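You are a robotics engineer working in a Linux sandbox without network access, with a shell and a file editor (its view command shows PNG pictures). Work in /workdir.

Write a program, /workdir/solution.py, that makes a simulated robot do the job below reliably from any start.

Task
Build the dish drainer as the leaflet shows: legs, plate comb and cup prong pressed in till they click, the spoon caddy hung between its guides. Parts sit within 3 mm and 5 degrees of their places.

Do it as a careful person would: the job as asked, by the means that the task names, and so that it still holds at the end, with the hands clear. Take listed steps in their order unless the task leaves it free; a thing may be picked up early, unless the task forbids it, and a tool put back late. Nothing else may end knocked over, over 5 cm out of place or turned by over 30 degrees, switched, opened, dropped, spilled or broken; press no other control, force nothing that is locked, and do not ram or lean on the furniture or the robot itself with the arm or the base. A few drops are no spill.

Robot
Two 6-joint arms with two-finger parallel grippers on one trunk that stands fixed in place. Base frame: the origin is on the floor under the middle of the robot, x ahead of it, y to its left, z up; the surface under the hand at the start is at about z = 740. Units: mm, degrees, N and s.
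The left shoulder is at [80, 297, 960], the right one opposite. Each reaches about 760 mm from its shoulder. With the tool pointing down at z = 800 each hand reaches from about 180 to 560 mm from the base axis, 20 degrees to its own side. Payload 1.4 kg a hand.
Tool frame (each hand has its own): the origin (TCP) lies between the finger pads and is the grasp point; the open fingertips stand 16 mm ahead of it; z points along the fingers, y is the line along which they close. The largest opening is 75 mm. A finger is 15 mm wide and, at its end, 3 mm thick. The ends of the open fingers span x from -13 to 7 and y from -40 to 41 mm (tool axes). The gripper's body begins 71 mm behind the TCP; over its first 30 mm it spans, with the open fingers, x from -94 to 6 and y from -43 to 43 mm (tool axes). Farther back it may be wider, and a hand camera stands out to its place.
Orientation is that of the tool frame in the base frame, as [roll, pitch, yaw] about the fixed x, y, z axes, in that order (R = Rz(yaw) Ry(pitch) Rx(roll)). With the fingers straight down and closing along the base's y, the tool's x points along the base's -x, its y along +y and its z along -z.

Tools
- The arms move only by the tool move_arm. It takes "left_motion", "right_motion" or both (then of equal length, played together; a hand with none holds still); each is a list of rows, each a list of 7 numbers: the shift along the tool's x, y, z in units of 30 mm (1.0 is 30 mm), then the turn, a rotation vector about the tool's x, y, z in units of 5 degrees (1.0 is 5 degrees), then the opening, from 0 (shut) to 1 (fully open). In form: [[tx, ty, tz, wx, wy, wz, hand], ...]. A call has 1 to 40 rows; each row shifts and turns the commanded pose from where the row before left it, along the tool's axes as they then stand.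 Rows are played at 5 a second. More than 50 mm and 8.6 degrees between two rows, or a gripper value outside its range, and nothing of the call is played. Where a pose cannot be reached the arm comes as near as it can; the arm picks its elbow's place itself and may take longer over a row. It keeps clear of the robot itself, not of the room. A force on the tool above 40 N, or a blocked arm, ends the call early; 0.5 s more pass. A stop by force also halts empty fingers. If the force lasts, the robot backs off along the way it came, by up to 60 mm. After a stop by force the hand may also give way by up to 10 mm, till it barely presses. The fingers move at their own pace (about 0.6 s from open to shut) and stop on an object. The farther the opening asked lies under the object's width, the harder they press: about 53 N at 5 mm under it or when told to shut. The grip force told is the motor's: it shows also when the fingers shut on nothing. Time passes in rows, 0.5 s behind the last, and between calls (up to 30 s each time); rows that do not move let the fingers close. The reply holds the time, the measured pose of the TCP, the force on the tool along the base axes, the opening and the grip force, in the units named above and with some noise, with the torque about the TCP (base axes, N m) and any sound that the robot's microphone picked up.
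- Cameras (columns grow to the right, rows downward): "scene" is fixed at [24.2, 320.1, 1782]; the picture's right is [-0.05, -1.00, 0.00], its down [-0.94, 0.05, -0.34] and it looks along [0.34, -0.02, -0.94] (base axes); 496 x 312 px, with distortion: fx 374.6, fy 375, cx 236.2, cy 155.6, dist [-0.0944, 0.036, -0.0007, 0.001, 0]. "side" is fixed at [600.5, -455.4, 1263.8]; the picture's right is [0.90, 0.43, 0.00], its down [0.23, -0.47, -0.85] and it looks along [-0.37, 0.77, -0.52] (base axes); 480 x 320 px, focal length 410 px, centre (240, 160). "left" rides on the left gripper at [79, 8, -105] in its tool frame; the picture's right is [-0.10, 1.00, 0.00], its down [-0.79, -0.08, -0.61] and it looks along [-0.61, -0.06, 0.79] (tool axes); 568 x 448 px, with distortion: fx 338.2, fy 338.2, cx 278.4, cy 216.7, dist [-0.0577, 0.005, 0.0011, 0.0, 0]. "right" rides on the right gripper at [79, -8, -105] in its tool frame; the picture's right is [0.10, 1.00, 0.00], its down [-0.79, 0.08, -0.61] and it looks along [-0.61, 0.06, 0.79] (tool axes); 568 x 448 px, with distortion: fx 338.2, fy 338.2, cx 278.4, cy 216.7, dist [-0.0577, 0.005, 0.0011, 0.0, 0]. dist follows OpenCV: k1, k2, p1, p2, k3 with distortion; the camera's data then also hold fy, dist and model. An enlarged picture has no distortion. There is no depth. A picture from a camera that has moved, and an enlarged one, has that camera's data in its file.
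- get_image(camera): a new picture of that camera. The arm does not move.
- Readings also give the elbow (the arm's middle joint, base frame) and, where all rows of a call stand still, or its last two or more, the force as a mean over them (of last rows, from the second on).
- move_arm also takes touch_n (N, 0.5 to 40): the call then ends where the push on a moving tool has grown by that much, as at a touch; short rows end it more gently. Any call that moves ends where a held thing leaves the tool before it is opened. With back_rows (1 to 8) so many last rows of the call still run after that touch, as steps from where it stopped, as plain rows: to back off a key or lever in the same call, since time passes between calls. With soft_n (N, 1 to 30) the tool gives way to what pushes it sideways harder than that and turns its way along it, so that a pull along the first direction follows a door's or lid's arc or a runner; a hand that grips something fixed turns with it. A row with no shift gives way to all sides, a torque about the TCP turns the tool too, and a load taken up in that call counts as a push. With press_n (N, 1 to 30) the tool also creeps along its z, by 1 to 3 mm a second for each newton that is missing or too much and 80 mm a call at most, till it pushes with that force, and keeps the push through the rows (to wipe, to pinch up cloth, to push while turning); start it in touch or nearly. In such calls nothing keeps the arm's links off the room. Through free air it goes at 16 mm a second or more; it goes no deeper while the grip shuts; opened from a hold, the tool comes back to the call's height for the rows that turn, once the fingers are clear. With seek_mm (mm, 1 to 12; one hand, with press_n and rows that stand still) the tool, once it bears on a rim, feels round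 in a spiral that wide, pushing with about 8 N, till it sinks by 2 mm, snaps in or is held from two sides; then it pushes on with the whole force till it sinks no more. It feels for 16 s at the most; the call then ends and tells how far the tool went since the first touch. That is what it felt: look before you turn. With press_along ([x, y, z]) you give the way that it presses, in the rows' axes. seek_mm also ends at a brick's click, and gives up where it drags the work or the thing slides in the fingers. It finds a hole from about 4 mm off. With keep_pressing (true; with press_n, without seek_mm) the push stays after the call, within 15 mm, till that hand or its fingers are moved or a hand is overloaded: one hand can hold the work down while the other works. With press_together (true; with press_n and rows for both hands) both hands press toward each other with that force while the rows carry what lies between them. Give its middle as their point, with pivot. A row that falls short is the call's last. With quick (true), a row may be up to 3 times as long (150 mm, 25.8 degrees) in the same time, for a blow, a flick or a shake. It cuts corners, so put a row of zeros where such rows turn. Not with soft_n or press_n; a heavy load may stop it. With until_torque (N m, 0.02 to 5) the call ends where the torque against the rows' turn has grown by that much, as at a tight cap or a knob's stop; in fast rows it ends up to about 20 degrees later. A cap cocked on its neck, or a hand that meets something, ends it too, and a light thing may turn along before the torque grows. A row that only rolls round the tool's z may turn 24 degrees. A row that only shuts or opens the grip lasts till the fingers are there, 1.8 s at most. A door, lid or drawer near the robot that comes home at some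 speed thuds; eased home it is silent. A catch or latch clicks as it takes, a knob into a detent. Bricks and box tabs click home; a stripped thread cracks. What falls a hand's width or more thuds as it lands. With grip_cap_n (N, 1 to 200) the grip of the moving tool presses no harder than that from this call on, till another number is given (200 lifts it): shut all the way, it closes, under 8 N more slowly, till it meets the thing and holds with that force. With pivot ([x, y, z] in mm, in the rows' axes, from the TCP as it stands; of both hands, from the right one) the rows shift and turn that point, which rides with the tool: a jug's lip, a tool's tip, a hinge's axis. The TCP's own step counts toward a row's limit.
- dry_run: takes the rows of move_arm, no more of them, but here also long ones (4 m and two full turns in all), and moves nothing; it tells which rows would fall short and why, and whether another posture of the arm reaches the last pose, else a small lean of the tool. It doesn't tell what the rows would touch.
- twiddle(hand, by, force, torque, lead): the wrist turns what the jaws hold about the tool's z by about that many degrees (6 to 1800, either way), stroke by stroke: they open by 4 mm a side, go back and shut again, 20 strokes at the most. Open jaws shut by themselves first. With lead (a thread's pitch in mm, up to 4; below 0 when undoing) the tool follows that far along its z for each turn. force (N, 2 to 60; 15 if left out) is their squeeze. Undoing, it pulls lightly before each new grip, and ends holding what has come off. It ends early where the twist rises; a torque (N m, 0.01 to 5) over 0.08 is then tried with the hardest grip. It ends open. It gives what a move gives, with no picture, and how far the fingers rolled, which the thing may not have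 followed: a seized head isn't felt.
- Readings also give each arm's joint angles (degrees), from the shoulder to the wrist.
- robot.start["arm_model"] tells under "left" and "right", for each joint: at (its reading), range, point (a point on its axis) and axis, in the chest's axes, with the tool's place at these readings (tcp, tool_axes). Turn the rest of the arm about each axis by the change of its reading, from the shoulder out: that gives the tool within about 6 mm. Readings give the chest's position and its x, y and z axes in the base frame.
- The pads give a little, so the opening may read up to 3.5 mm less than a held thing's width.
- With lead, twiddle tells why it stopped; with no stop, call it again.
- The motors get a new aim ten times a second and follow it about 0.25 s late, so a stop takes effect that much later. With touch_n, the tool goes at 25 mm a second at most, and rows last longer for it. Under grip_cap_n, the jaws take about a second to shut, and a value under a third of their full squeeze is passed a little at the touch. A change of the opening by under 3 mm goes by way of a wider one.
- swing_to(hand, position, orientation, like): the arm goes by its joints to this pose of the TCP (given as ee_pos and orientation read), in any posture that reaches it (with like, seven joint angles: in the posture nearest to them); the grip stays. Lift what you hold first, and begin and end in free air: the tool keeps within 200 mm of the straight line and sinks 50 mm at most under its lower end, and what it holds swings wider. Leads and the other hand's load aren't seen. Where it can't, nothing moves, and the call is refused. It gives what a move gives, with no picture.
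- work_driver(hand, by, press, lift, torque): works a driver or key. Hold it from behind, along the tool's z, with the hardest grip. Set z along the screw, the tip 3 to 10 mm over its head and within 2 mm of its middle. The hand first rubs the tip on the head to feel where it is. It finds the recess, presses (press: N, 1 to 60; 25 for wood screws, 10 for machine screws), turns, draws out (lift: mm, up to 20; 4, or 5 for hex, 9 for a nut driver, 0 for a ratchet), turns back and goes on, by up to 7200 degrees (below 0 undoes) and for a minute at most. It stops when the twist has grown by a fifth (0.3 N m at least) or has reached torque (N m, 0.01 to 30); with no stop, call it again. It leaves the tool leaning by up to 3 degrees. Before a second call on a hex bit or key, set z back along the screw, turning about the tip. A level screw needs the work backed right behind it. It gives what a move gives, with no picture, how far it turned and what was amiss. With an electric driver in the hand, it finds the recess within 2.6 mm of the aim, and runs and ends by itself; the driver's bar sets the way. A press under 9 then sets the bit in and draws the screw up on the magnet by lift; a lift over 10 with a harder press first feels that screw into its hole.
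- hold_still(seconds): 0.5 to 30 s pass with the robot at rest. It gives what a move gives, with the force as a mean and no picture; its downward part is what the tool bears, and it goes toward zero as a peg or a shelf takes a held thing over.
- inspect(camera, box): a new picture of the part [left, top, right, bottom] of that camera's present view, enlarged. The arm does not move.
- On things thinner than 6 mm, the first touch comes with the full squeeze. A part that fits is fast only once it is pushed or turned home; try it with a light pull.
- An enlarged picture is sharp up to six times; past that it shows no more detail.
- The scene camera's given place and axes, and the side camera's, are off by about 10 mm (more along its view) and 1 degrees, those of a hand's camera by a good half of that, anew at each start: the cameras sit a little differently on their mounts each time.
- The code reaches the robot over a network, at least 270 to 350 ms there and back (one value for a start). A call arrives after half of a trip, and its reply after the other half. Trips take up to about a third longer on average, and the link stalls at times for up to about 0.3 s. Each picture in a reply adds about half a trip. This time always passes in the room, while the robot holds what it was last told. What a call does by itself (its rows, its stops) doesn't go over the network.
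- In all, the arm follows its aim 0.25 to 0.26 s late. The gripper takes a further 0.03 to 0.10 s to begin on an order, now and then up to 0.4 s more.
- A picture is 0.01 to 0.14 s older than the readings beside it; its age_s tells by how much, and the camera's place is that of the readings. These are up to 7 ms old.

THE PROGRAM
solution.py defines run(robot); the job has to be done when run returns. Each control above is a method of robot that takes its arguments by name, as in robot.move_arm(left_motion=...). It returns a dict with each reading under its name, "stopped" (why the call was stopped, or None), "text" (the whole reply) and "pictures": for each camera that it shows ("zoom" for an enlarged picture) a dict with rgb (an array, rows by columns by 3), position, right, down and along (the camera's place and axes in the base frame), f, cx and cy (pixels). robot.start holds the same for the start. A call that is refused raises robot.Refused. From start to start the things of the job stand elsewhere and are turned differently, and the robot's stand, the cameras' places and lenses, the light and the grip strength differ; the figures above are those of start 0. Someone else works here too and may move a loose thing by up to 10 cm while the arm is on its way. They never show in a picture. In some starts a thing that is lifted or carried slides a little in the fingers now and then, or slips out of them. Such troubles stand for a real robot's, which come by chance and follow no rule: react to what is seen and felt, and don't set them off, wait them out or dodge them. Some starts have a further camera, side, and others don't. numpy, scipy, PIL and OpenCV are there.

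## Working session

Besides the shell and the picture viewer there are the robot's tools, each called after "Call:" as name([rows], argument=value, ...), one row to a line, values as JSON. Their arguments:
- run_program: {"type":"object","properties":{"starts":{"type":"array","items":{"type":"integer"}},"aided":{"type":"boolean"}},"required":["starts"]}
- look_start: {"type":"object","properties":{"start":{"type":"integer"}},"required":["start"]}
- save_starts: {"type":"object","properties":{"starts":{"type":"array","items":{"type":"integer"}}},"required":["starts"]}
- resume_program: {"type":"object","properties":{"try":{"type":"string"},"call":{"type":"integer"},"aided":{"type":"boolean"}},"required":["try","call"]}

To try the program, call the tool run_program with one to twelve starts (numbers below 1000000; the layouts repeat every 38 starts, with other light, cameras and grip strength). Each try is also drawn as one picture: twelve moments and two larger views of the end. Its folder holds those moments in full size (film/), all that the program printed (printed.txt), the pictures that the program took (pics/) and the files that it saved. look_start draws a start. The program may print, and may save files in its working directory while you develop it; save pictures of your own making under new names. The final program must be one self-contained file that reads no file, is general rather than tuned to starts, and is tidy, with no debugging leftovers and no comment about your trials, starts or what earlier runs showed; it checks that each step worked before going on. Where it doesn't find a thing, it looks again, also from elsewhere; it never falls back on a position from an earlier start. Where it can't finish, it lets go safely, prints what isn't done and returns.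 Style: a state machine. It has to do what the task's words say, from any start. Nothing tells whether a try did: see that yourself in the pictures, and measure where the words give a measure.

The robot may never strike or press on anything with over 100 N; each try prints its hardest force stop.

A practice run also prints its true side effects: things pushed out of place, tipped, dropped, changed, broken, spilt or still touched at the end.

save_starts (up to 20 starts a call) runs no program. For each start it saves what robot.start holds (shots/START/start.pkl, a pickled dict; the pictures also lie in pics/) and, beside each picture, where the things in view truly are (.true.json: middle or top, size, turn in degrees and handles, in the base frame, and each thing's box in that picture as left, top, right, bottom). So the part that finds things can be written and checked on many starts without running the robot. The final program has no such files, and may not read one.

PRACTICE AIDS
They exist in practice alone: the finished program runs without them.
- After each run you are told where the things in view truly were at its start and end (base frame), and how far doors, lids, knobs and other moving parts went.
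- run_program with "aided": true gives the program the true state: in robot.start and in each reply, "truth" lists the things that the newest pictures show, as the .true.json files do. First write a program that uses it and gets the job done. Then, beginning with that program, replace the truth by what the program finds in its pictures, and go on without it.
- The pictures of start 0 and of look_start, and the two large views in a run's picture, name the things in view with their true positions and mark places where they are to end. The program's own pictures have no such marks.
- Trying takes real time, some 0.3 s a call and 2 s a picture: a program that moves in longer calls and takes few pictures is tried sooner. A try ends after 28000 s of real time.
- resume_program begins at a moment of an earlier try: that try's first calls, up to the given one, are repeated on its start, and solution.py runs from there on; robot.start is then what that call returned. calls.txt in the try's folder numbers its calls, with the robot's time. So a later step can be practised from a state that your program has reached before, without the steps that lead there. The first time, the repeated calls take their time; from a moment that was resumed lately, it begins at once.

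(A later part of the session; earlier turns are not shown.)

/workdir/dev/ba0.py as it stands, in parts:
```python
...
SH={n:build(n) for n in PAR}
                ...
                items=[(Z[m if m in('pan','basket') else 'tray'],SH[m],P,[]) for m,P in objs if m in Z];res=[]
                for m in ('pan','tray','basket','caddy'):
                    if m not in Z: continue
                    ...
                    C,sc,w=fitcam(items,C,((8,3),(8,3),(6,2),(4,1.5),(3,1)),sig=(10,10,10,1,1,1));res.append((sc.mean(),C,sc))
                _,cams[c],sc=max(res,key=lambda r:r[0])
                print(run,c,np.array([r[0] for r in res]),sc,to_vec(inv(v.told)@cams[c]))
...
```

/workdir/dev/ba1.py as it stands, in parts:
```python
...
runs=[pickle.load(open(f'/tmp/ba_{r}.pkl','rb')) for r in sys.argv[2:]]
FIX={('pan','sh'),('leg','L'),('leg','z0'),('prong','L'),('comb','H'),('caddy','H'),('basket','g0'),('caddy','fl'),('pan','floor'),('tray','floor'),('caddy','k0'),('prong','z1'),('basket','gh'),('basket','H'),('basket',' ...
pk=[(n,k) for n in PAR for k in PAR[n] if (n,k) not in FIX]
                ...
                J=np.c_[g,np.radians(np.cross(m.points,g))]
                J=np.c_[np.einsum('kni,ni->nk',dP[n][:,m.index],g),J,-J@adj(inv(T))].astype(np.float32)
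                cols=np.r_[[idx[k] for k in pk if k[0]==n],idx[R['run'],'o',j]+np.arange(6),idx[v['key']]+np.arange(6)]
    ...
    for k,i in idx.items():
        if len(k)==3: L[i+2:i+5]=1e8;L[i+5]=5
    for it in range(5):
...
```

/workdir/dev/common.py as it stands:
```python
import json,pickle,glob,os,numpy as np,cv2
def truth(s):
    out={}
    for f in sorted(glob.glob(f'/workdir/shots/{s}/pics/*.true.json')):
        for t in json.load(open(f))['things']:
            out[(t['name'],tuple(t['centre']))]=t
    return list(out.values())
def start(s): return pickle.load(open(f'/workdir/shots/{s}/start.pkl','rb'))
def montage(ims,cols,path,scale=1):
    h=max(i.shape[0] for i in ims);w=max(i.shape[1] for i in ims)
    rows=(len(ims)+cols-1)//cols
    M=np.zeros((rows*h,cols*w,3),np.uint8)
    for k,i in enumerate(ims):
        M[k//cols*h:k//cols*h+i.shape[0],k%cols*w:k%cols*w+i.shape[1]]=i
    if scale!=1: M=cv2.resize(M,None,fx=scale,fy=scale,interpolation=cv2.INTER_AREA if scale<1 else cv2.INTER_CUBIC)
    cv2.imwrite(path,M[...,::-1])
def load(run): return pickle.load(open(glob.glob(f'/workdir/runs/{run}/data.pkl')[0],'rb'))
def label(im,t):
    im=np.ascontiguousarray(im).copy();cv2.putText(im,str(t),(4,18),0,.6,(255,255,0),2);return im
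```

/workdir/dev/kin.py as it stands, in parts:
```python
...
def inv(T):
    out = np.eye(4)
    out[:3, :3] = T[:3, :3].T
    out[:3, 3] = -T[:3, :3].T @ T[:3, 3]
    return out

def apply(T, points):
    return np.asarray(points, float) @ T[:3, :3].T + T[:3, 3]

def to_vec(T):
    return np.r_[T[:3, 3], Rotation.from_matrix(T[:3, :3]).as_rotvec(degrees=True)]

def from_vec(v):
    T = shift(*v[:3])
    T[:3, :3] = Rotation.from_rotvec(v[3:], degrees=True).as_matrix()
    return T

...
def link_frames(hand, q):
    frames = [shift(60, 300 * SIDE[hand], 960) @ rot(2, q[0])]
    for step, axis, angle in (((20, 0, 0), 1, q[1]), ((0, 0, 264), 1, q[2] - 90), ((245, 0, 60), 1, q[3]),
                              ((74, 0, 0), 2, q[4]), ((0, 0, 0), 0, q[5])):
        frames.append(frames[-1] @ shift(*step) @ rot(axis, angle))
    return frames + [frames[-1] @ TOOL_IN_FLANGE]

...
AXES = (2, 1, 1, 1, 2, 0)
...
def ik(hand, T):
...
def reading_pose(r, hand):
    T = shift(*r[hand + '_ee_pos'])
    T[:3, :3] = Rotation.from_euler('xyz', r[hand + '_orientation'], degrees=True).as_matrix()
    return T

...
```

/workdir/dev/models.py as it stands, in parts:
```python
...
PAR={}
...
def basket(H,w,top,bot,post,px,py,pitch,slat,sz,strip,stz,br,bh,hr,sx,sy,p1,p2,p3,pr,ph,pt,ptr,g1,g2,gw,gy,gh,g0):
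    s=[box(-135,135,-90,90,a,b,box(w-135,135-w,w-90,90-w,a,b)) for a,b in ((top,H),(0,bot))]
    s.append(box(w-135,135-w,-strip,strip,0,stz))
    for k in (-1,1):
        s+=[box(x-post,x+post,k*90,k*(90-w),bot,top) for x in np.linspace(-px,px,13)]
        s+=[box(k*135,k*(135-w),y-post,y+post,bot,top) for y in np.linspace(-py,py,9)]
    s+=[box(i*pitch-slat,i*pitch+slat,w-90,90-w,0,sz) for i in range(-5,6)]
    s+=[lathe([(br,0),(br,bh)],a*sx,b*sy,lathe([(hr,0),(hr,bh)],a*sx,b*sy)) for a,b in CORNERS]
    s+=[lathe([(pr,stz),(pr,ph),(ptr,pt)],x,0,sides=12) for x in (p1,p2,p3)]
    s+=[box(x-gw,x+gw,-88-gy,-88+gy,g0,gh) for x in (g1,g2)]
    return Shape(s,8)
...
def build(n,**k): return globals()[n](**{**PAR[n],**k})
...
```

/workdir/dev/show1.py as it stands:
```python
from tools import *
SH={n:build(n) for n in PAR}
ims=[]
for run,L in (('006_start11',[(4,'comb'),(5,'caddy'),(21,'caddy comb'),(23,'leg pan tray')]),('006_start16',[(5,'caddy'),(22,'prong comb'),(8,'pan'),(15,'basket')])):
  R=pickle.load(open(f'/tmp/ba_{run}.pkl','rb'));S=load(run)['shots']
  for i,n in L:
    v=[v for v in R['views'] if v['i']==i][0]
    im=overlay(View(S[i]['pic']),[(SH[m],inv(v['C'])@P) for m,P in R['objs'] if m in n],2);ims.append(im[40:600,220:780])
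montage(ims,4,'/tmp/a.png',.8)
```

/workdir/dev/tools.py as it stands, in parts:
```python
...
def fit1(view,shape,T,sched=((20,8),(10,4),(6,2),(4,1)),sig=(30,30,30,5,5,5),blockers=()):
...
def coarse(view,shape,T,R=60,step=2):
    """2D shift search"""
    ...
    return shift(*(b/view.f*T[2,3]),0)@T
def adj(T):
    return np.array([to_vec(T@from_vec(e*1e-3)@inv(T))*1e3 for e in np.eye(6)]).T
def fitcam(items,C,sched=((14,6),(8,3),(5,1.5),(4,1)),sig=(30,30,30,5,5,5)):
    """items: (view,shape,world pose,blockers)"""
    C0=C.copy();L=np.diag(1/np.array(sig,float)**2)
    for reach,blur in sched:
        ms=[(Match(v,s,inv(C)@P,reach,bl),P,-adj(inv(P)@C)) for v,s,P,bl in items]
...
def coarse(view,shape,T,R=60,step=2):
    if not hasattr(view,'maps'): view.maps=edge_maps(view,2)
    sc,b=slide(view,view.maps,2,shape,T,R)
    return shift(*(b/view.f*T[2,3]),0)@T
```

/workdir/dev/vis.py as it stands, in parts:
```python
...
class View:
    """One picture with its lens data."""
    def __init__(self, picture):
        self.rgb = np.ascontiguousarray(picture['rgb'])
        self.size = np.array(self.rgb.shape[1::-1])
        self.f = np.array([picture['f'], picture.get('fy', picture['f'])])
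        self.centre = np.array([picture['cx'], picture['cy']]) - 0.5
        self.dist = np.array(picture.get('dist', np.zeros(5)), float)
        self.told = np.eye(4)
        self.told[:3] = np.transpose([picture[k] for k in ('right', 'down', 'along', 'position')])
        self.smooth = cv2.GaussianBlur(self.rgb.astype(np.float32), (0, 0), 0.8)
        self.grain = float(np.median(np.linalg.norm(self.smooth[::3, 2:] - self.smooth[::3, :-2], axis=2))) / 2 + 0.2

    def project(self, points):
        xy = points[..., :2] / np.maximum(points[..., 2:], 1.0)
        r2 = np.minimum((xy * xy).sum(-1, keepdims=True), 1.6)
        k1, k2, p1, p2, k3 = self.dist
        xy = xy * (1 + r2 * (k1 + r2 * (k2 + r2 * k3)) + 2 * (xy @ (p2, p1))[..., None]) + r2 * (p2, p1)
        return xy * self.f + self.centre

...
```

View /tmp/a.png

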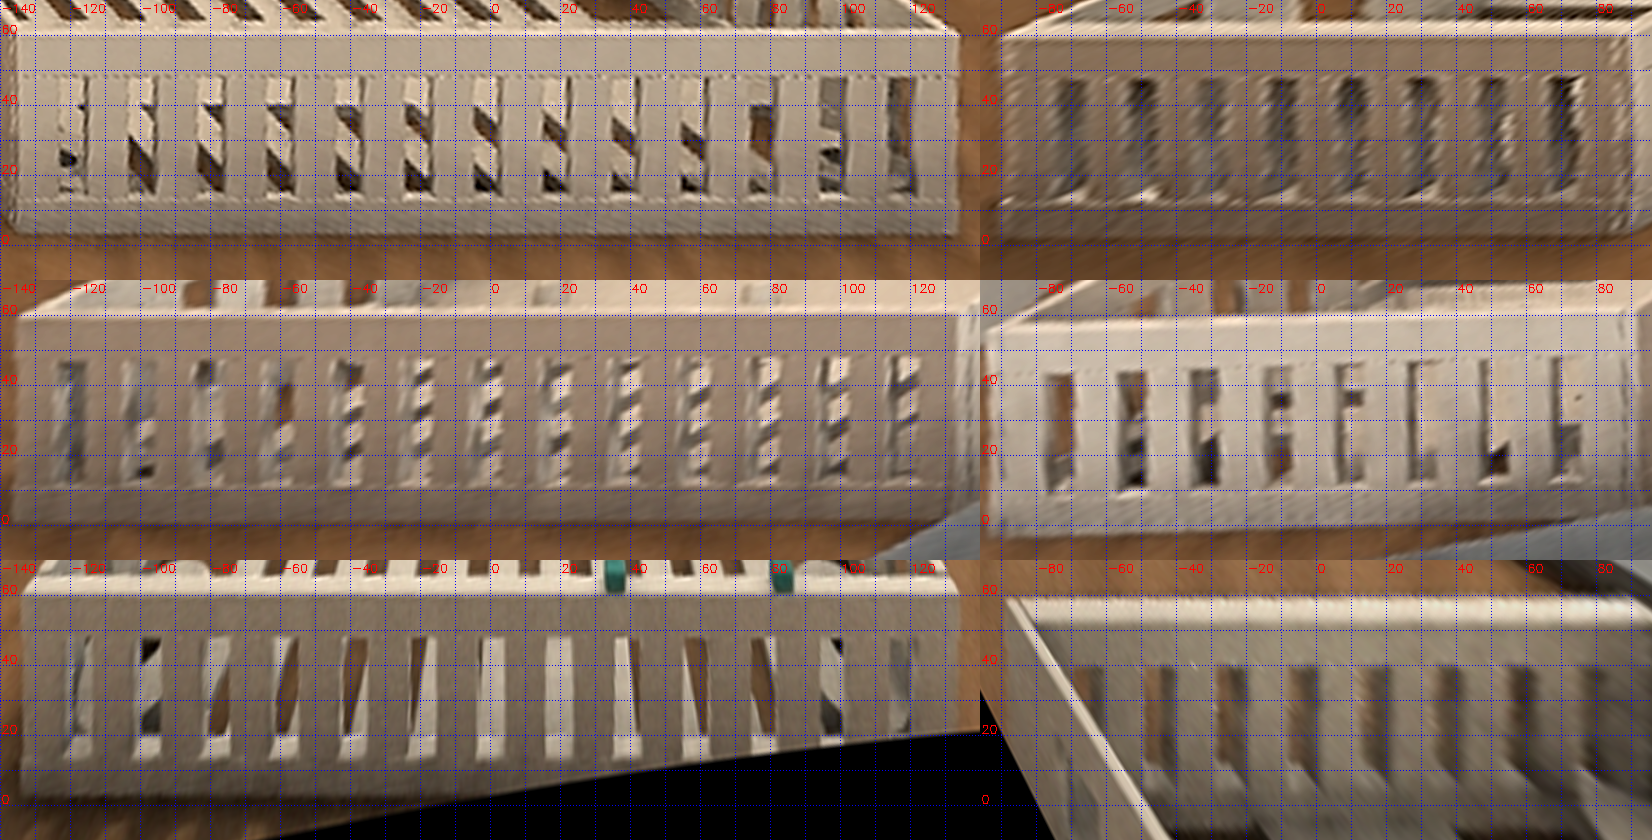

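```bash
cd /workdir/dev; python3 - <<'E'
import re
s=open('models.py').read()
s=re.sub(r"PAR\['basket'\]=.*","PAR['basket']=dict(H=58,w=4,top=46,bot=10,post=6,px=128,py=82,pitch=19,slat=5.3,sz=4.5,strip=26,stz=5,br=17,bh=12.5,hr=5.4,sx=115,sy=70,p1=-83,p2=-17,p3=75,pr=4.2,ph=11.5,pt=14.3,ptr=2.7,g1=36,g2=84,gw=3,gy=3,gh=64,g0=58)",s).replace("-px,px,13","-px,px,14")
open('models.py','w').write(s)
s=open('ba0.py').read()
a=s.index("                for m in ('pan','tray'");b=s.index("                _,cams[c]")
s=s[:a]+'''                from scipy.optimize import least_squares
                import itertools
                obs={m:Z[m].project(coarse(Z[m],SH[m],inv(v.told)@first[m],Z[m].f[0]*.05)[:3,3]) for m in ('pan','tray','basket','caddy','prong') if m in Z}
                for sub in itertools.combinations(obs,2):
                    x=least_squares(lambda x:np.r_[x/[10,10,10,1,1,1],np.ravel([Z[m].project((inv(v.told@from_vec(x))@first[m])[:3,3])-obs[m] for m in sub])/2],np.zeros(6)).x
                    C,sc,w=fitcam(items,v.told@from_vec(x),((10,5),(8,3),(6,2),(4,1.5),(3,1)),sig=(10,10,10,1,1,1));res.append((sc.mean(),C,sc))
'''+s[b:]
open('ba0.py','w').write(s)
E
export OPENBLAS_NUM_THREADS=1; (python3 ba0.py 006_start11 007_start0 &  python3 ba0.py 006_start16 007_start33 007_start36; wait) | sed 's/\[[^]]*\]//'; python3 ba1.py "((4,1.5),(4,1.5),(4,1.2),(3,1),(3,1))" 006_start11 006_start16 007_start0 007_start33 007_start36; python3 show1.py
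```

```text
006_start11 scene  [0.61 0.6  0.49 0.38 0.2  0.27 0.25 0.63 0.37 0.36] [-0.88 -5.26 11.71  0.24 -0.62 -0.44]
006_start11 side  [0.35 0.38 0.4  0.54 0.55 0.53 0.45 0.4  0.26 0.57] [-0.15 -3.62  3.46 -0.44 -0.12 -0.03]
007_start0 scene  [0.61 0.61 0.54 0.63 0.61 0.64 0.59 0.68 0.64 0.63] [  0.32   8.45 -11.08  -0.16  -0.21   1.17]
007_start0 side  [0.46 0.48 0.51 0.51 0.52 0.56 0.58 0.61 0.52 0.5 ] [-2.78  5.92  3.55 -0.06  0.48 -0.89]
006_start16 scene  [0.64 0.56 0.6  0.55 0.54 0.58 0.67 0.57 0.59 0.56] [-3.5   4.05 -1.06  0.51  0.39 -0.3 ]
006_start16 side  [0.14 0.14 0.36 0.36 0.45 0.39 0.42 0.32 0.58 0.55] [-5.45 -3.32  7.32 -0.49 -0.7   0.23]
007_start33 scene  [0.44 0.28 0.45 0.28 0.19 0.34 0.34 0.61 0.4  0.33] [-6.15  4.93  5.44  0.02  1.12  0.07]
007_start33 side  [0.49 0.53 0.46 0.44 0.29 0.42 0.41 0.59 0.43 0.54] [-3.91 -2.36  1.86  0.66  0.2  -0.23]
007_start36 scene  [0.58 0.51 0.55 0.52 0.56 0.62 0.59 0.64 0.67 0.59] [ 6.58 -7.46 14.18  0.25  0.28 -0.07]
007_start36 side  [0.47 0.51 0.41 0.52 0.46 0.54 0.57 0.53 0.68 0.53] [-5.28 -0.31 -4.7   0.48 -0.13 -0.12]
{'pan': (141, 0.429), 'basket': (83, 0.409), 'tray': (148, 0.486), 'leg': (303, 0.505), 'comb': (115, 0.498), 'prong': (71, 0.487), 'caddy': (81, 0.467)}
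{'pan': (128, 0.452), 'basket': (71, 0.447), 'tray': (139, 0.512), 'leg': (272, 0.517), 'comb': (102, 0.516), 'prong': (64, 0.568), 'caddy': (76, 0.483)}
{'pan': (107, 0.512), 'basket': (59, 0.49), 'tray': (127, 0.552), 'leg': (261, 0.549), 'comb': (95, 0.552), 'prong': (66, 0.584), 'caddy': (67, 0.473)}
{'pan': (96, 0.539), 'basket': (42, 0.546), 'tray': (111, 0.573), 'leg': (213, 0.57), 'comb': (81, 0.573), 'prong': (59, 0.599), 'caddy': (57, 0.501)}
{'pan': (85, 0.528), 'basket': (40, 0.523), 'tray': (106, 0.566), 'leg': (191, 0.567), 'comb': (72, 0.569), 'prong': (48, 0.607), 'caddy': (46, 0.512)}
pan {'r': 15.04, 'ri': 13.73, 'h': 17.52, 'w': 2.46, 'floor': 4, 'sx': 115.22, 'sy': 70.19, 'sr': 12.1, 'hr': 6.2, 'cr': 6.76, 'cd': 1.5, 'sh': 22}
basket {'H': 58, 'w': 3.14, 'top': 44.97, 'bot': 9.76, 'post': 5.77, 'px': 128.73, 'py': 80.2, 'pitch': 19.04, 'slat': 5.31, 'sz': 3.82, 'strip': 25.99, 'stz': 4.11, 'br': 17.05, 'bh': 11.49, 'hr': 5.68, 'sx': 115.32, 'sy': 70.3, 'p1': -83.07, 'p2': -16.92, 'p3': 75.25, 'pr': 3.82, 'ph': 11.5, 'pt': 13.54, 'ptr': 2.84, 'g1': 35.94, 'g2': 84.4, 'gw': 2.78, 'gy': 1.62, 'gh': 64, 'g0': 58}
tray {'r': 17.06, 'ri': 15.09, 'h': 10.57, 'w': 2.5, 'floor': 4, 'hx': -49.93, 'hy': -49.39, 'd': 30.05, 'hr': 10.04, 'hh': 20.26}
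leg {'r': 9.62, 'z0': 14, 'z1': 64.06, 'pr': 5.03, 'ph': 74.1, 'tr': 3.09, 'L': 77}
comb {'hx': 59.95, 'hy': 21.92, 'b': 4.16, 'pitch': 22.02, 't': 1.87, 'fy': 19.86, 'r': 12.08, 'H': 55, 'hp': 33.02, 'hr': 4.45}
prong {'br': 16.07, 'b': 10.72, 'r0': 9.54, 'z1': 45, 'r1': 9.32, 'z2': 82.24, 'r2': 6.97, 'r3': 4.04, 'L': 87}
caddy {'hx': 27.54, 'hy': 24.54, 'r': 6.02, 'ri': 4.87, 'w': 2.29, 'H': 75, 'fl': 3, 'kx': 19.88, 'ky': 33.11, 'kt': 3.12, 'kz': 54.05, 'k0': 23, 'KH': 75.07}
```

```bash
cd /workdir/dev; export OPENBLAS_NUM_THREADS=1; python3 -c "
from tools import *
SH={n:build(n) for n in PAR}
for run in ('006_start11','007_start33','007_start36'):
  R=pickle.load(open(f'/tmp/ba_{run}.pkl','rb'));S=load(run)['shots']
  for v in R['views']+[dict(R['views'][0],i=0,tag='basket')]:
    if v['cam']!='scene': continue
    V=View(S[v['i']]['pic']);n=v['tag'];P=dict(R['objs'][::-1])[n];T=inv(v['C'])@P
    T1,sc,m=fit1(V,SH[n],T,((8,3),(6,2),(4,1)),sig=(3,3,.01,.01,.01,.3))
    print(run,v['i'],n,round(V.f[0]),round(sc,2),V.project(T1[:3,3])-V.project(T[:3,3]),to_vec(inv(T)@T1)[5].round(2),V.centre)
"
```

```text
006_start11 1 pan 1066 0.76 [0.04 0.43] -0.02 [429.8 201.3]
006_start11 2 basket 998 0.66 [-0.05  0.23] 0.04 [652.9  44.3]
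006_start11 3 tray 1019 0.65 [0.15 0.18] 0.01 [196.  309.8]
006_start11 4 comb 2582 0.73 [-0.02  0.87] -0.02 [269.7 650.9]
006_start11 5 caddy 2582 0.65 [ 0.03 -0.14] 0.04 [-75.  541.2]
006_start11 6 prong 2568 0.7 [0.07 0.77] -0.01 [ 32.5 765.8]
006_start11 7 leg 2553 0.72 [-0.77 -0.11] -0.0 [194.4 335.4]
006_start11 8 pan 2587 0.74 [-0.39  0.78] -0.05 [882.3 329.1]
006_start11 9 pan 2582 0.76 [-0.01  0.71] 0.02 [710.9 465.9]
006_start11 10 pan 2543 0.74 [-0.11  0.91] -0.04 [655.7  64.1]
006_start11 11 pan 2602 0.77 [ 0.22 -0.08] -0.08 [491.3 204.1]
006_start11 12 basket 2450 0.57 [-0.13  0.58] 0.07 [1029.2  -95. ]
006_start11 13 basket 2363 0.63 [-0.47  0.5 ] 0.01 [1110.8 -275.2]
006_start11 14 basket 2496 0.62 [0.1  0.58] 0.03 [1346.7   64. ]
006_start11 15 basket 2414 0.66 [-0.18  0.62] -0.02 [1427.5 -120.6]
006_start11 0 basket 377 0.56 [ 0.02 -0.04] -0.03 [235.7 155.1]
007_start33 1 pan 1050 0.41 [ 0.38 -1.18] -0.05 [290.5 208.1]
007_start33 2 basket 952 0.62 [ 3.15 -5.08] 0.14 [612.9  35.9]
007_start33 3 tray 1009 0.63 [ 0.39 -2.88] 0.1 [ 47.1 326.6]
007_start33 4 comb 2584 0.71 [ 3.09 -8.66] 0.22 [-70.5 679. ]
007_start33 5 caddy 2569 0.55 [ 1.63 -8.18] 0.2 [-452.7  635.1]
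007_start33 6 prong 2554 0.33 [-1.3   3.59] 0.03 [-288.7  817.1]
007_start33 7 leg 2489 0.34 [-1.55  1.02] -0.0 [-244.7  376.8]
007_start33 8 pan 2514 0.25 [0.95 1.36] -0.29 [189.8 148.8]
007_start33 9 pan 2509 0.39 [-1.18 -2.81] -0.04 [404.7  86.4]
007_start33 10 pan 2616 0.19 [-0.83  0.42] 0.05 [296.  474.1]
007_start33 11 pan 2616 0.24 [4.27 0.33] 0.08 [509.8 416.3]
007_start33 12 basket 2414 0.27 [7.44 0.87] 0.18 [980.1 -29.9]
007_start33 13 basket 2290 0.27 [ 7.95 -1.49] -0.46 [ 953.3 -231.7]
007_start33 14 basket 2340 0.31 [5.81 3.61] 0.13 [1300.2  -29.5]
007_start33 15 basket 2257 0.28 [ 4.17 -1.17] 1.07 [1288.7 -230.6]
007_start33 0 basket 362 0.57 [ 1.09 -1.78] -0.01 [235.7 155.1]
007_start36 1 pan 1094 0.54 [ 0.21 -0.83] 0.2 [413.2 193.7]
007_start36 2 basket 1011 0.28 [-4.88  6.31] 0.02 [663.8  43.9]
007_start36 3 tray 1062 0.57 [-0.32 -1.3 ] -0.02 [136.5 300.9]
007_start36 4 comb 2726 0.6 [-0.96 -2.65] -0.1 [131.7 609.3]
007_start36 5 caddy 2653 0.51 [-3.06 -5.06] 0.19 [-215.8  550.3]
007_start36 6 prong 2703 0.62 [-1.62 -2.64] -0.02 [-74.7 734.3]
007_start36 7 leg 2615 0.58 [-5.16 -4.38] -0.0 [ -1.2 307.8]
007_start36 8 pan 2738 0.69 [ 0.88 -0.65] 0.29 [522.7 406.2]
007_start36 9 pan 2681 0.64 [-0.97 -4.19] 0.03 [449.5 204.1]
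007_start36 10 pan 2658 0.67 [ 4.76 -1.64] 0.2 [848.6 292.9]
007_start36 11 pan 2604 0.55 [ 3.14 -4.13] 0.1 [777.8  90.6]
007_start36 12 basket 2522 0.09 [-4.99 -3.07] 0.45 [1096.9   -3.7]
007_start36 13 basket 2436 0.14 [-5.44  0.68] -0.07 [1072.9 -213.9]
007_start36 14 basket 2488 0.09 [-4.4  -2.97] -0.08 [1431.4  -17.5]
007_start36 15 basket 2409 0.12 [-4.11  3.27] 0.05 [1410.  -220.2]
007_start36 0 basket 362 0.45 [-1.14  2.43] 0.07 [235.7 155.1]
```

```bash
cd /workdir/dev; export OPENBLAS_NUM_THREADS=1; sed -i 's/-J@adj(inv(T))\].astype(np.float32)/-J@adj(inv(T))]/; s/L\[i+5\]=5/L[i+5]=50;L[i:i+2]=50/' ba1.py; python3 - <<'E'
import json
p=json.load(open('par.json'));p['caddy'].update(KH=72.5,hx=27.6,hy=24.7,w=2.6,r=7);p['basket'].update(w=3.6,gy=2);p['pan'].update(r=16,cr=7.3,w=2.7);json.dump(p,open('par.json','w'))
E
(python3 ba0.py 006_start11 007_start0 &  python3 ba0.py 006_start16 007_start33 007_start36; wait) >/dev/null; python3 ba1.py "((5,2),(4,1.5),(4,1.5),(4,1.2),(3,1),(3,1))" 006_start11 006_start16 007_start0 007_start33 007_start36; python3 show1.py
```

```text
{'pan': (163, 0.41), 'basket': (91, 0.407), 'tray': (164, 0.477), 'comb': (115, 0.507), 'prong': (77, 0.53), 'caddy': (86, 0.496), 'leg': (302, 0.511)}
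{'pan': (130, 0.442), 'basket': (56, 0.438), 'tray': (142, 0.505), 'comb': (99, 0.505), 'caddy': (73, 0.499), 'leg': (235, 0.562), 'prong': (63, 0.572)}
{'pan': (125, 0.472), 'basket': (55, 0.45), 'tray': (139, 0.527), 'leg': (285, 0.543), 'comb': (95, 0.542), 'prong': (59, 0.603), 'caddy': (75, 0.517)}
{'pan': (112, 0.489), 'basket': (45, 0.492), 'tray': (120, 0.555), 'comb': (86, 0.55), 'prong': (60, 0.614), 'caddy': (69, 0.53), 'leg': (245, 0.585)}
{'pan': (95, 0.531), 'basket': (40, 0.516), 'tray': (115, 0.574), 'comb': (85, 0.568), 'prong': (55, 0.638), 'leg': (234, 0.609), 'caddy': (61, 0.511)}
{'pan': (83, 0.526), 'basket': (39, 0.506), 'tray': (108, 0.573), 'comb': (73, 0.577), 'caddy': (56, 0.51), 'leg': (218, 0.609), 'prong': (50, 0.647)}
pan {'r': 14.97, 'ri': 13.75, 'h': 17.49, 'w': 2.45, 'floor': 4, 'sx': 115.26, 'sy': 70.15, 'sr': 12.11, 'hr': 6.2, 'cr': 6.79, 'cd': 1.5, 'sh': 22}
basket {'H': 58, 'w': 3.27, 'top': 45.5, 'bot': 10.07, 'post': 5.75, 'px': 128.68, 'py': 80.05, 'pitch': 19.03, 'slat': 5.29, 'sz': 4.32, 'strip': 25.97, 'stz': 4.5, 'br': 17.01, 'bh': 11.99, 'hr': 5.63, 'sx': 115.3, 'sy': 70.21, 'p1': -83.15, 'p2': -17.05, 'p3': 75.19, 'pr': 3.99, 'ph': 11.5, 'pt': 13.82, 'ptr': 2.86, 'g1': 35.9, 'g2': 84.44, 'gw': 2.89, 'gy': 1.31, 'gh': 64, 'g0': 58}
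tray {'r': 16.96, 'ri': 15.2, 'h': 10.64, 'w': 2.5, 'floor': 4, 'hx': -50.04, 'hy': -49.37, 'd': 29.93, 'hr': 10.22, 'hh': 20.06}
leg {'r': 9.63, 'z0': 14, 'z1': 64.1, 'pr': 5.02, 'ph': 74.13, 'tr': 3.12, 'L': 77}
comb {'hx': 59.88, 'hy': 21.88, 'b': 4.51, 'pitch': 22.0, 't': 1.85, 'fy': 19.87, 'r': 12.39, 'H': 55, 'hp': 32.98, 'hr': 4.35}
prong {'br': 16.05, 'b': 10.93, 'r0': 9.55, 'z1': 45, 'r1': 9.32, 'z2': 81.74, 'r2': 6.98, 'r3': 4.07, 'L': 87}
caddy {'hx': 27.59, 'hy': 24.6, 'r': 6.28, 'ri': 4.83, 'w': 2.38, 'H': 75, 'fl': 3, 'kx': 19.87, 'ky': 33.26, 'kt': 3.15, 'kz': 53.95, 'k0': 23, 'KH': 75.03}
```

View /tmp/a.png

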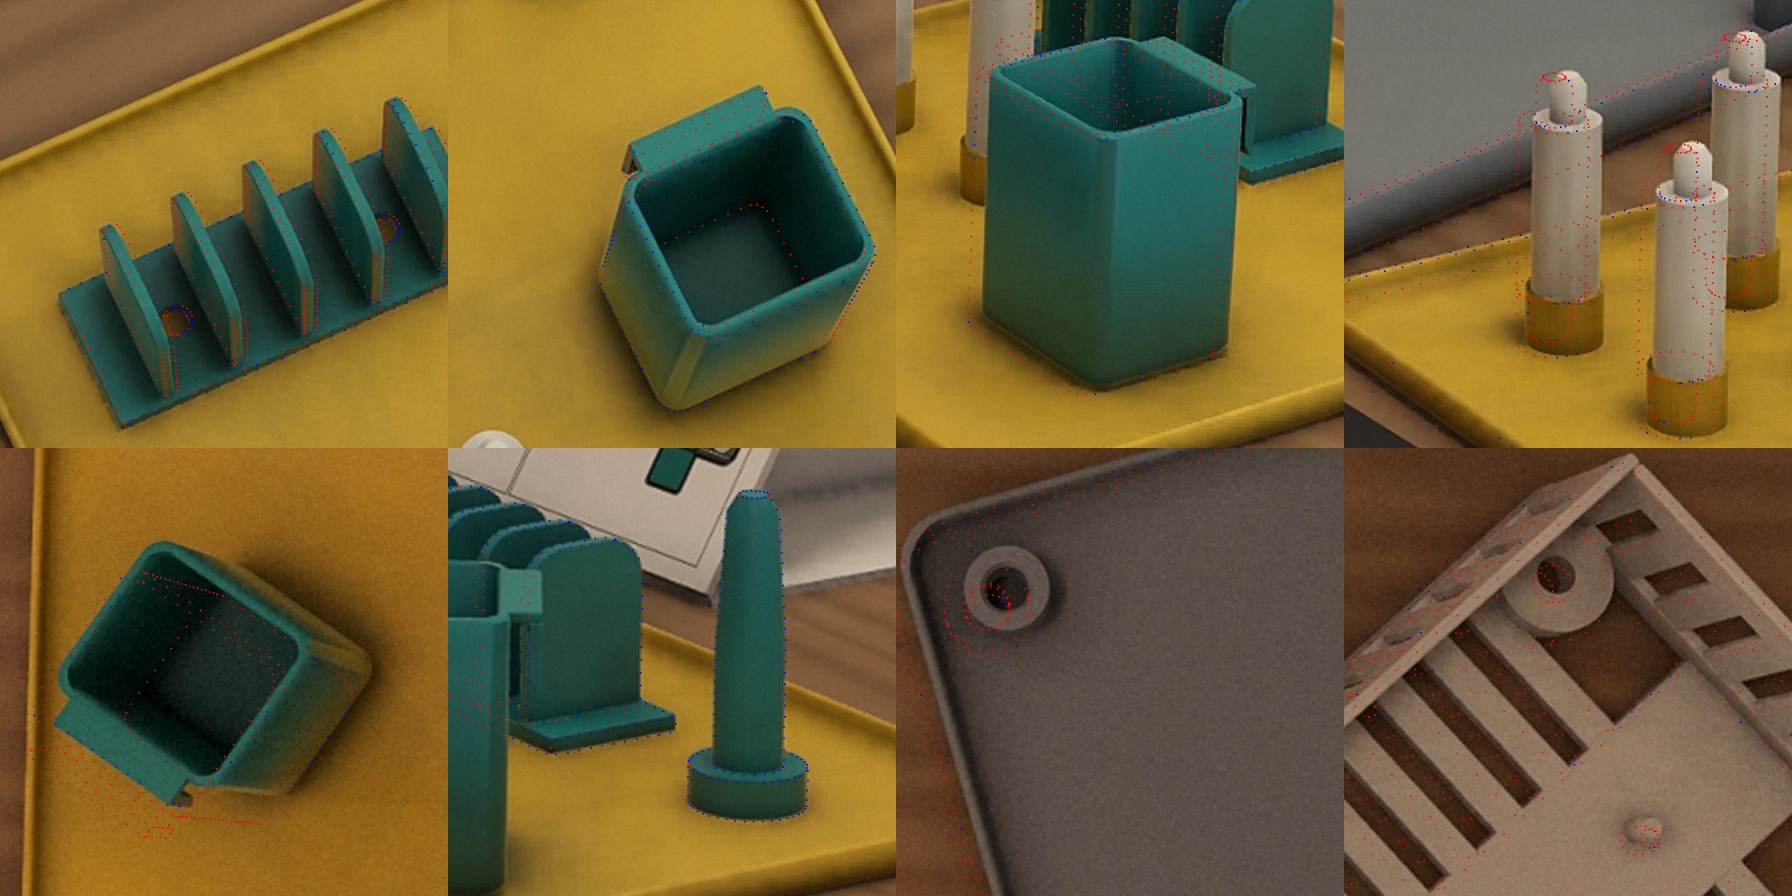

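```bash
cd /workdir/dev; export OPENBLAS_NUM_THREADS=1; python3 - <<'E'
import json
p=json.load(open('par.json'));p['caddy'].update(KH=72.5,hx=27.6,hy=24.7,w=2.6,r=7);p['basket'].update(w=3.6,gy=2);p['pan'].update(r=16,cr=7.3,w=2.7);json.dump(p,open('par.json','w'))
s=open('vis.py').read()
s=s.replace("        self.smooth =","        self.told = from_vec(to_vec(self.told))\n        self.smooth =");open('vis.py','w').write(s)
s=open('tools.py').read()
s=s.replace("def adj(T):\n    return np.array([to_vec(T@from_vec(e*1e-3)@inv(T))*1e3 for e in np.eye(6)]).T\n","");open('tools.py','w').write(s)
s=open('ba1.py').read()
s=s.replace("def adj(T):\n    return np.array([to_vec(T@from_vec(e*1e-3)@inv(T))*1e3 for e in np.eye(6)]).T\n","").replace("('caddy','H')","('caddy','H'),('caddy','KH')");open('ba1.py','w').write(s)
open('kin.py','a').write('''
def adj(T):
    """Turns a small move (mm, degrees) given in T's own frame into the same move in its parent frame."""
    R = T[:3, :3]
    return np.block([[R, np.radians(np.cross(T[:3, 3], R.T).T)], [np.zeros((3, 3)), R]])
''')
E
(python3 ba0.py 006_start11 007_start0 &  python3 ba0.py 006_start16 007_start33 007_start36; wait) >/dev/null; python3 ba1.py "((4,1.5),(4,1.2),(3,1),(3,1),(3,.8))" 006_start11 006_start16 007_start0 007_start33 007_start36; python3 show1.py
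```

```text
{'pan': (181, 0.533), 'basket': (107, 0.497), 'tray': (180, 0.568), 'leg': (395, 0.568), 'comb': (140, 0.58), 'prong': (87, 0.643), 'caddy': (101, 0.579)}
{'pan': (183, 0.609), 'basket': (106, 0.561), 'tray': (180, 0.629), 'leg': (388, 0.652), 'comb': (140, 0.612), 'prong': (91, 0.692), 'caddy': (101, 0.612)}
{'pan': (181, 0.61), 'basket': (105, 0.574), 'tray': (179, 0.636), 'leg': (391, 0.655), 'comb': (140, 0.616), 'prong': (91, 0.691), 'caddy': (101, 0.613)}
{'pan': (181, 0.603), 'basket': (105, 0.573), 'tray': (178, 0.637), 'leg': (403, 0.655), 'comb': (140, 0.617), 'prong': (90, 0.693), 'caddy': (101, 0.619)}
{'pan': (170, 0.615), 'basket': (100, 0.581), 'tray': (175, 0.641), 'leg': (393, 0.66), 'comb': (136, 0.623), 'prong': (90, 0.693), 'caddy': (100, 0.622)}
pan {'r': 15.16, 'ri': 13.57, 'h': 17.76, 'w': 2.59, 'floor': 4, 'sx': 115.19, 'sy': 70.13, 'sr': 12.12, 'hr': 6.2, 'cr': 6.35, 'cd': 1.5, 'sh': 22}
basket {'H': 58, 'w': 3.46, 'top': 45.65, 'bot': 10.38, 'post': 5.66, 'px': 128.66, 'py': 80.07, 'pitch': 19.03, 'slat': 5.36, 'sz': 4.46, 'strip': 25.94, 'stz': 4.75, 'br': 16.99, 'bh': 12.15, 'hr': 5.6, 'sx': 115.22, 'sy': 70.15, 'p1': -83.1, 'p2': -16.95, 'p3': 75.21, 'pr': 3.96, 'ph': 11.5, 'pt': 14.14, 'ptr': 2.9, 'g1': 35.78, 'g2': 84.31, 'gw': 2.68, 'gy': 1.69, 'gh': 64, 'g0': 58}
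tray {'r': 16.97, 'ri': 15.37, 'h': 10.67, 'w': 2.52, 'floor': 4, 'hx': -49.82, 'hy': -49.5, 'd': 30.05, 'hr': 10.13, 'hh': 20.28}
leg {'r': 9.62, 'z0': 14, 'z1': 64.15, 'pr': 5.03, 'ph': 74.28, 'tr': 3.09, 'L': 77}
comb {'hx': 59.9, 'hy': 21.89, 'b': 4.53, 'pitch': 22.0, 't': 1.86, 'fy': 19.83, 'r': 12.2, 'H': 55, 'hp': 33.07, 'hr': 4.49}
prong {'br': 16.06, 'b': 10.92, 'r0': 9.5, 'z1': 45, 'r1': 9.32, 'z2': 82.12, 'r2': 6.95, 'r3': 4.04, 'L': 87}
caddy {'hx': 27.63, 'hy': 24.72, 'r': 6.35, 'ri': 4.72, 'w': 2.51, 'H': 75, 'fl': 3, 'kx': 19.81, 'ky': 33.08, 'kt': 3.1, 'kz': 54.41, 'k0': 23, 'KH': 72.5}
```

```bash
cd /workdir/dev; export OPENBLAS_NUM_THREADS=1; cp /tmp/ba_*.pkl .
cat > err.py <<'E'
from tools import *
from scipy.optimize import least_squares
def data(run,h):
    R=pickle.load(open(f'ba_{run}.pkl','rb'));S=load(run)['shots'];out=[]
    for v in R['views']:
        if v['cam']!=h: continue
        s=S[v['i']];T=reading_pose(s['r'],h);out.append((ik(h,T),inv(T)@View(s['pic']).told,v['C'],ik(h,s['cmd'][h])))
    return out
def grav(h,q):
    F=link_frames(h,q)
    ms=[(1,1.4,(0,0,132)),(2,1.0,(125,0,55)),(3,.45,(65,0,55)),(4,.4,(0,0,0)),(5,.7,(75,0,0))]
    t=np.zeros(6)
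    for l,m,c in ms:
        p=apply(F[l],c)
        for j in range(l+1): t[j]+=F[j][:3,AXES[j]]@np.cross(p-F[j][:3,3],[0,0,-9.81*m])/1000
    return t
if __name__=='__main__':
  for run,h in (('006_start11','left'),('006_start16','left'),('006_start11','right'),('006_start16','right')):
    D=data(run,h);X0=from_vec(np.mean([to_vec(d[1]) for d in D],0));G=np.array([grav(h,d[0]) for d in D])
    def dq(x): return np.array([ik(h,C@inv(X0@from_vec(x[:6])))-q for q,_,C,_ in D])
    def res(x):
        e=dq(x)-x[6:12]-G*x[12:18];return np.r_[(e/[.1,.1,.1,.3,2,.3]).ravel(),x[:6]/[5,5,5,.5,.5,.5]]
    x=least_squares(res,np.zeros(18),loss='soft_l1').x
    print(run,h,to_vec(X0),'\n',x[:6],x[6:12],x[12:],(dq(x)-x[6:12]-G*x[12:18]).std(0))
    if run=='006_start11' and h=='left':
        for i in np.argsort(G[:,4]): print(D[i][0].round().astype(int),dq(x)[i],G[i,1:],(D[i][3]-D[i][0]).round(1))
E
python3 err.py
```

```text
006_start11 left [  79.55    7.91 -105.15  -28.46  -31.4    91.8 ] 
 [ 1.91  1.83 -4.5   0.06  0.06 -0.  ] [-0.27  1.99 -9.57  2.93  1.68 -0.55] [-210.76    0.02    1.36   -1.07    0.32    0.  ] [0.52 0.35 0.79 0.64 0.26 0.55]
[-45  33  78  69  24  75] [ 0.47  2.05 -2.57  2.83  1.76  0.37] [10.02  5.38  0.24 -0.21 -0.  ] [ 0.2  0.6 -0.3  0.2  0.2  0.4]
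[ -2 -11 121  55  22 -24] [-0.54  2.12 -0.73  1.14  1.54 -0.94] [ 4.17  5.78  0.63 -0.18 -0.  ] [-0.1 -0.2  0.3 -0.2  0.4 -0.2]
[ 2 17 85 77 19  0] [-0.98  2.01 -1.8   2.3   1.64 -1.11] [ 7.9   5.41  0.26 -0.17 -0.  ] [ 0.1  0.5 -0.3  0.2 -0.3  0.4]
[  6   5 105  60  18  53] [-0.06  2.32 -2.16  2.76  1.08 -0.44] [ 6.33  5.67  0.52 -0.16  0.  ] [-0.2  0.  -0.4  0.2  0.3  0.2]
[ -2  20  80  82  18 -68] [-0.5   2.24 -2.32  2.4   1.53 -0.91] [ 8.14  5.33  0.2  -0.16 -0.  ] [-0.2  0.5 -0.4  0.1  0.4  0.4]
[  7   4 114  47  17 -92] [-1.03  2.64 -2.09  2.27  1.61 -1.2 ] [ 6.31  5.65  0.61 -0.14  0.  ] [ 0.1 -0.6  0.3 -0.2 -0.2 -0.3]
[ 4 17 85 77 16 24] [-0.74  2.22 -2.15  2.64  1.42 -0.89] [ 7.87  5.42  0.27 -0.14 -0.  ] [ 0.3 -0.5  0.1 -0.  -0.6  0.5]
[  1  -6 118  52  16 -85] [-0.68  2.46 -1.6   1.84  1.6  -1.13] [ 4.87  5.8   0.67 -0.14  0.  ] [-0.  -0.3  0.2  0.3  0.2 -0.1]
[-33  23  96  53  14 -25] [ 0.18  1.92 -1.71  2.28  1.63  0.05] [ 8.75  5.52  0.47 -0.12  0.  ] [-0.  -0.8  0.4 -0.2  0.4 -0.5]
[14 18 96 60 10 27] [-1.02  2.2  -2.17  2.87  1.53 -1.3 ] [ 8.1   5.52  0.41 -0.09  0.  ] [-0.1  0.4  0.2  0.1  0.5 -0.5]
[-30  30  83  61   9 -78] [-0.11  2.26 -2.52  2.75  1.94 -0.41] [ 9.74  5.55  0.43 -0.08 -0.  ] [-0.1  0.7 -0.4  0.3  0.3 -0.3]
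[-57  48  52  63   9 -81] [ 0.14  2.59 -3.21  3.44  1.77  0.1 ] [12.1   5.83  0.7  -0.08  0.  ] [ 0.1 -1.   0.3 -0.4  0.3 -0.2]
[-30  13 110  38   8   1] [-0.12  2.08 -1.49  1.99  1.73 -0.27] [ 7.6   5.65  0.73 -0.06 -0.  ] [ 0.1 -0.6  0.2 -0.  -0.4 -0.2]
[-32   9 106  51   7 -61] [ 0.14  1.98 -1.32  1.79  1.75 -0.13] [ 6.99  5.75  0.64 -0.06  0.  ] [-0.1 -0.9  0.5 -0.3  0.3 -0.4]
[ -35   26   68   80    6 -106] [ 0.02  1.97 -1.96  2.43  1.99 -0.17] [ 9.18  5.46  0.43 -0.05  0.  ] [-0.   0.7 -0.7  0.5  0.2 -0.2]
[-29  39  65  76   6  63] [ 0.08  2.44 -3.25  3.39  1.57 -0.04] [10.65  5.4   0.25 -0.05 -0.  ] [ 0.1  0.7 -0.5  0.3  0.4 -0.4]
[-55  52  34  77   6  37] [ 0.59  2.86 -4.05  4.09  1.5   0.25] [12.22  5.55  0.69 -0.05 -0.  ] [-0.1 -0.1  1.2 -0.8  0.3  0.3]
[-28  17  92  61   5  12] [ 0.29  1.61 -1.25  2.08  1.45  0.  ] [ 8.11  5.66  0.51 -0.05  0.  ] [-0.1 -0.9  0.7 -0.6  0.3 -0. ]
[-27  19  94  56   5  82] [ 0.19  2.12 -2.14  2.77  1.49 -0.  ] [ 8.41  5.68  0.55 -0.04  0.  ] [ 0.2  0.5 -0.3  0.2 -0.3  0.1]
[-27  27  81  62   5  14] [ 0.03  1.78 -1.77  2.44  1.56 -0.32] [ 9.49  5.66  0.5  -0.04  0.  ] [ 0.   0.5 -0.4  0.1  0.   0.2]
[-26  46  56  81   2 -14] [-0.1   2.8  -4.12  3.71  1.74 -0.36] [11.34  5.32  0.17 -0.02 -0.  ] [-0.1  0.5  0.   0.1  0.4  0.3]
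[ 21   7 110  49   1 -61] [-1.24  2.02 -1.32  1.88  1.59 -1.61] [ 6.74  5.66  0.6  -0.01 -0.  ] [-0.1 -0.6  0.3 -0.3  0.1 -0.1]
[-24  23  92  55   0 -93] [-0.34  2.2  -2.14  2.44  2.09 -0.52] [ 8.93  5.63  0.53 -0.   -0.  ] [-0.  -0.7  0.3 -0.1 -0.2 -0.5]
[-50  35  72  52   0 -45] [ 0.39  2.08 -2.03  2.8   1.69  0.1 ] [10.74  5.96  0.8  -0.    0.  ] [-0.2 -0.7 -0.1 -0.1 -0.1 -0.1]
[-50  36  61  64   0  13] [ 0.25  1.92 -2.06  2.99  1.51  0.16] [10.82  5.84  0.75 -0.    0.  ] [ 0.1  0.5 -0.4  0.2  0.4  0.1]
[-48  48  50  66  -2 -51] [-0.    2.68 -3.55  3.72  1.97 -0.11] [12.03  5.78  0.67  0.02  0.  ] [ 0.1 -0.8  0.5 -0.5 -0.2 -0.2]
[-20  22  92  55  -2 -39] [-1.29  0.96  0.19  0.64  2.75 -1.73] [ 8.85  5.65  0.54  0.02 -0.  ] [ 0.1 -0.4  0.   0.1 -0.2 -0.2]
[-13  12 103  52  -9  84] [-0.1   2.3  -1.84  2.38  1.61 -0.39] [ 7.5   5.69  0.59  0.08 -0.  ] [ 0.  -0.5  0.2 -0.  -0.3  0.2]
[-17  38  66  76  -9  80] [-0.05  2.22 -2.8   3.14  1.73 -0.29] [10.55  5.4   0.24  0.08 -0.  ] [ 0.   0.7 -0.3  0.2 -0.2  0.1]
[ 34  13  89  75 -11  39] [-1.21  1.71 -1.12  2.15  1.38 -1.42] [ 7.36  5.5   0.36  0.1  -0.  ] [ 0.   0.5 -0.5  0.3 -0.3 -0.4]
[-14  22  83  65 -12 -82] [-0.78  2.44 -2.7   2.87  2.25 -0.92] [8.84 5.64 0.48 0.11 0.  ] [ 0.   0.3 -0.2  0.2 -0.2 -0.2]
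[ -5 -10 129  38 -14  71] [-0.05  2.85 -1.5   1.6   1.43 -0.44] [ 4.38  5.9   0.86  0.11 -0.  ] [-0.2 -0.3  0.2 -0.2  0.4 -0.4]
[-17  36  66  78 -14  16] [-0.33  1.8  -2.07  2.44  1.76 -0.52] [10.37  5.37  0.22  0.12 -0.  ] [ 0.1  0.6 -0.4  0.4  0.2 -0.1]
[ 35  26  75  81 -14  65] [-1.24  1.94 -1.74  2.4   1.44 -1.46] [ 8.97  5.33  0.19  0.12 -0.  ] [-0.1  0.6 -0.6  0.3 -0.3  0.4]
[-14  18  93  62 -14 -30] [-0.53  2.   -1.92  2.36  2.   -0.85] [8.15 5.6  0.45 0.12 0.  ] [-0.3  0.6 -0.6  0.2  0.4 -0.4]
[ -4   7 111  47 -18  81] [-0.39  2.24 -1.51  2.02  1.66 -0.72] [ 6.7   5.71  0.65  0.16 -0.  ] [ 0.1 -0.6  0.4 -0.3 -0.4  0. ]
[ -4  17  96  56 -20 107] [-0.28  2.15 -1.74  2.37  1.65 -0.53] [ 8.13  5.66  0.53  0.18 -0.  ] [ 0.1 -0.8  0.   0.1 -0.5  0.2]
[ 40  23  84  73 -23  88] [-1.25  1.84 -1.42  2.18  1.55 -1.6 ] [ 8.76  5.41  0.25  0.2  -0.  ] [-0.1  0.5 -0.3 -0.1 -0.  -0. ]
[ -4  27  88  61 -24  50] [-0.32  1.93 -1.73  2.35  1.6  -0.69] [ 9.3   5.47  0.37  0.21 -0.  ] [-0.2 -0.8  0.6 -0.4 -0.2 -0.7]
[ -2  42  64  81 -25  84] [-0.51  2.57 -3.41  3.27  1.77 -0.63] [10.83  5.23  0.07  0.22  0.  ] [ 0.1  0.9 -0.6  0.4 -0.5  0.6]
[ -2  36  72  77 -25  83] [-0.61  2.41 -2.93  2.95  1.73 -0.7 ] [10.22  5.26  0.1   0.22 -0.  ] [ 0.3  0.4 -0.1 -0.2 -0.5  0.2]
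[  6  11 101  62 -28  41] [-0.87  1.99 -1.44  2.01  1.66 -1.02] [ 7.12  5.52  0.39  0.24 -0.  ] [ 0.1 -0.4  0.2 -0.2 -0.3  0.1]
006_start16 left [  78.87    7.82 -104.94  -28.4   -31.45   91.78] 
 [ 7.14  5.96 -9.89 -0.53  0.8   0.24] [  0.41   3.64 -10.02   6.63   0.88  -1.38] [-26.75   0.03   1.01  -0.89   2.96   0.  ] [1.37 0.59 1.4  1.27 0.61 1.44]
006_start11 right [  80.13   -7.86 -105.25  -30.59  -27.77   81.13] 
 [-2.52  3.08 11.06 -0.29 -0.4  -0.2 ] [ 0.53 -0.35  7.61 -1.52 -0.83 -0.05] [98.59 -0.02 -1.23  1.23 -0.92  0.  ] [0.22 0.24 0.39 0.29 0.18 0.25]
006_start16 right [  78.64   -7.15 -104.7   -30.52  -27.77   81.13] 
 [-6.1   2.92 14.69 -0.14  0.06  0.15] [  0.11   0.27 -20.57   3.97  -1.62  -0.37] [-4.21  0.22  3.35 -2.56 -0.53  0.  ] [0.55 0.37 1.34 0.83 0.18 0.54]
```

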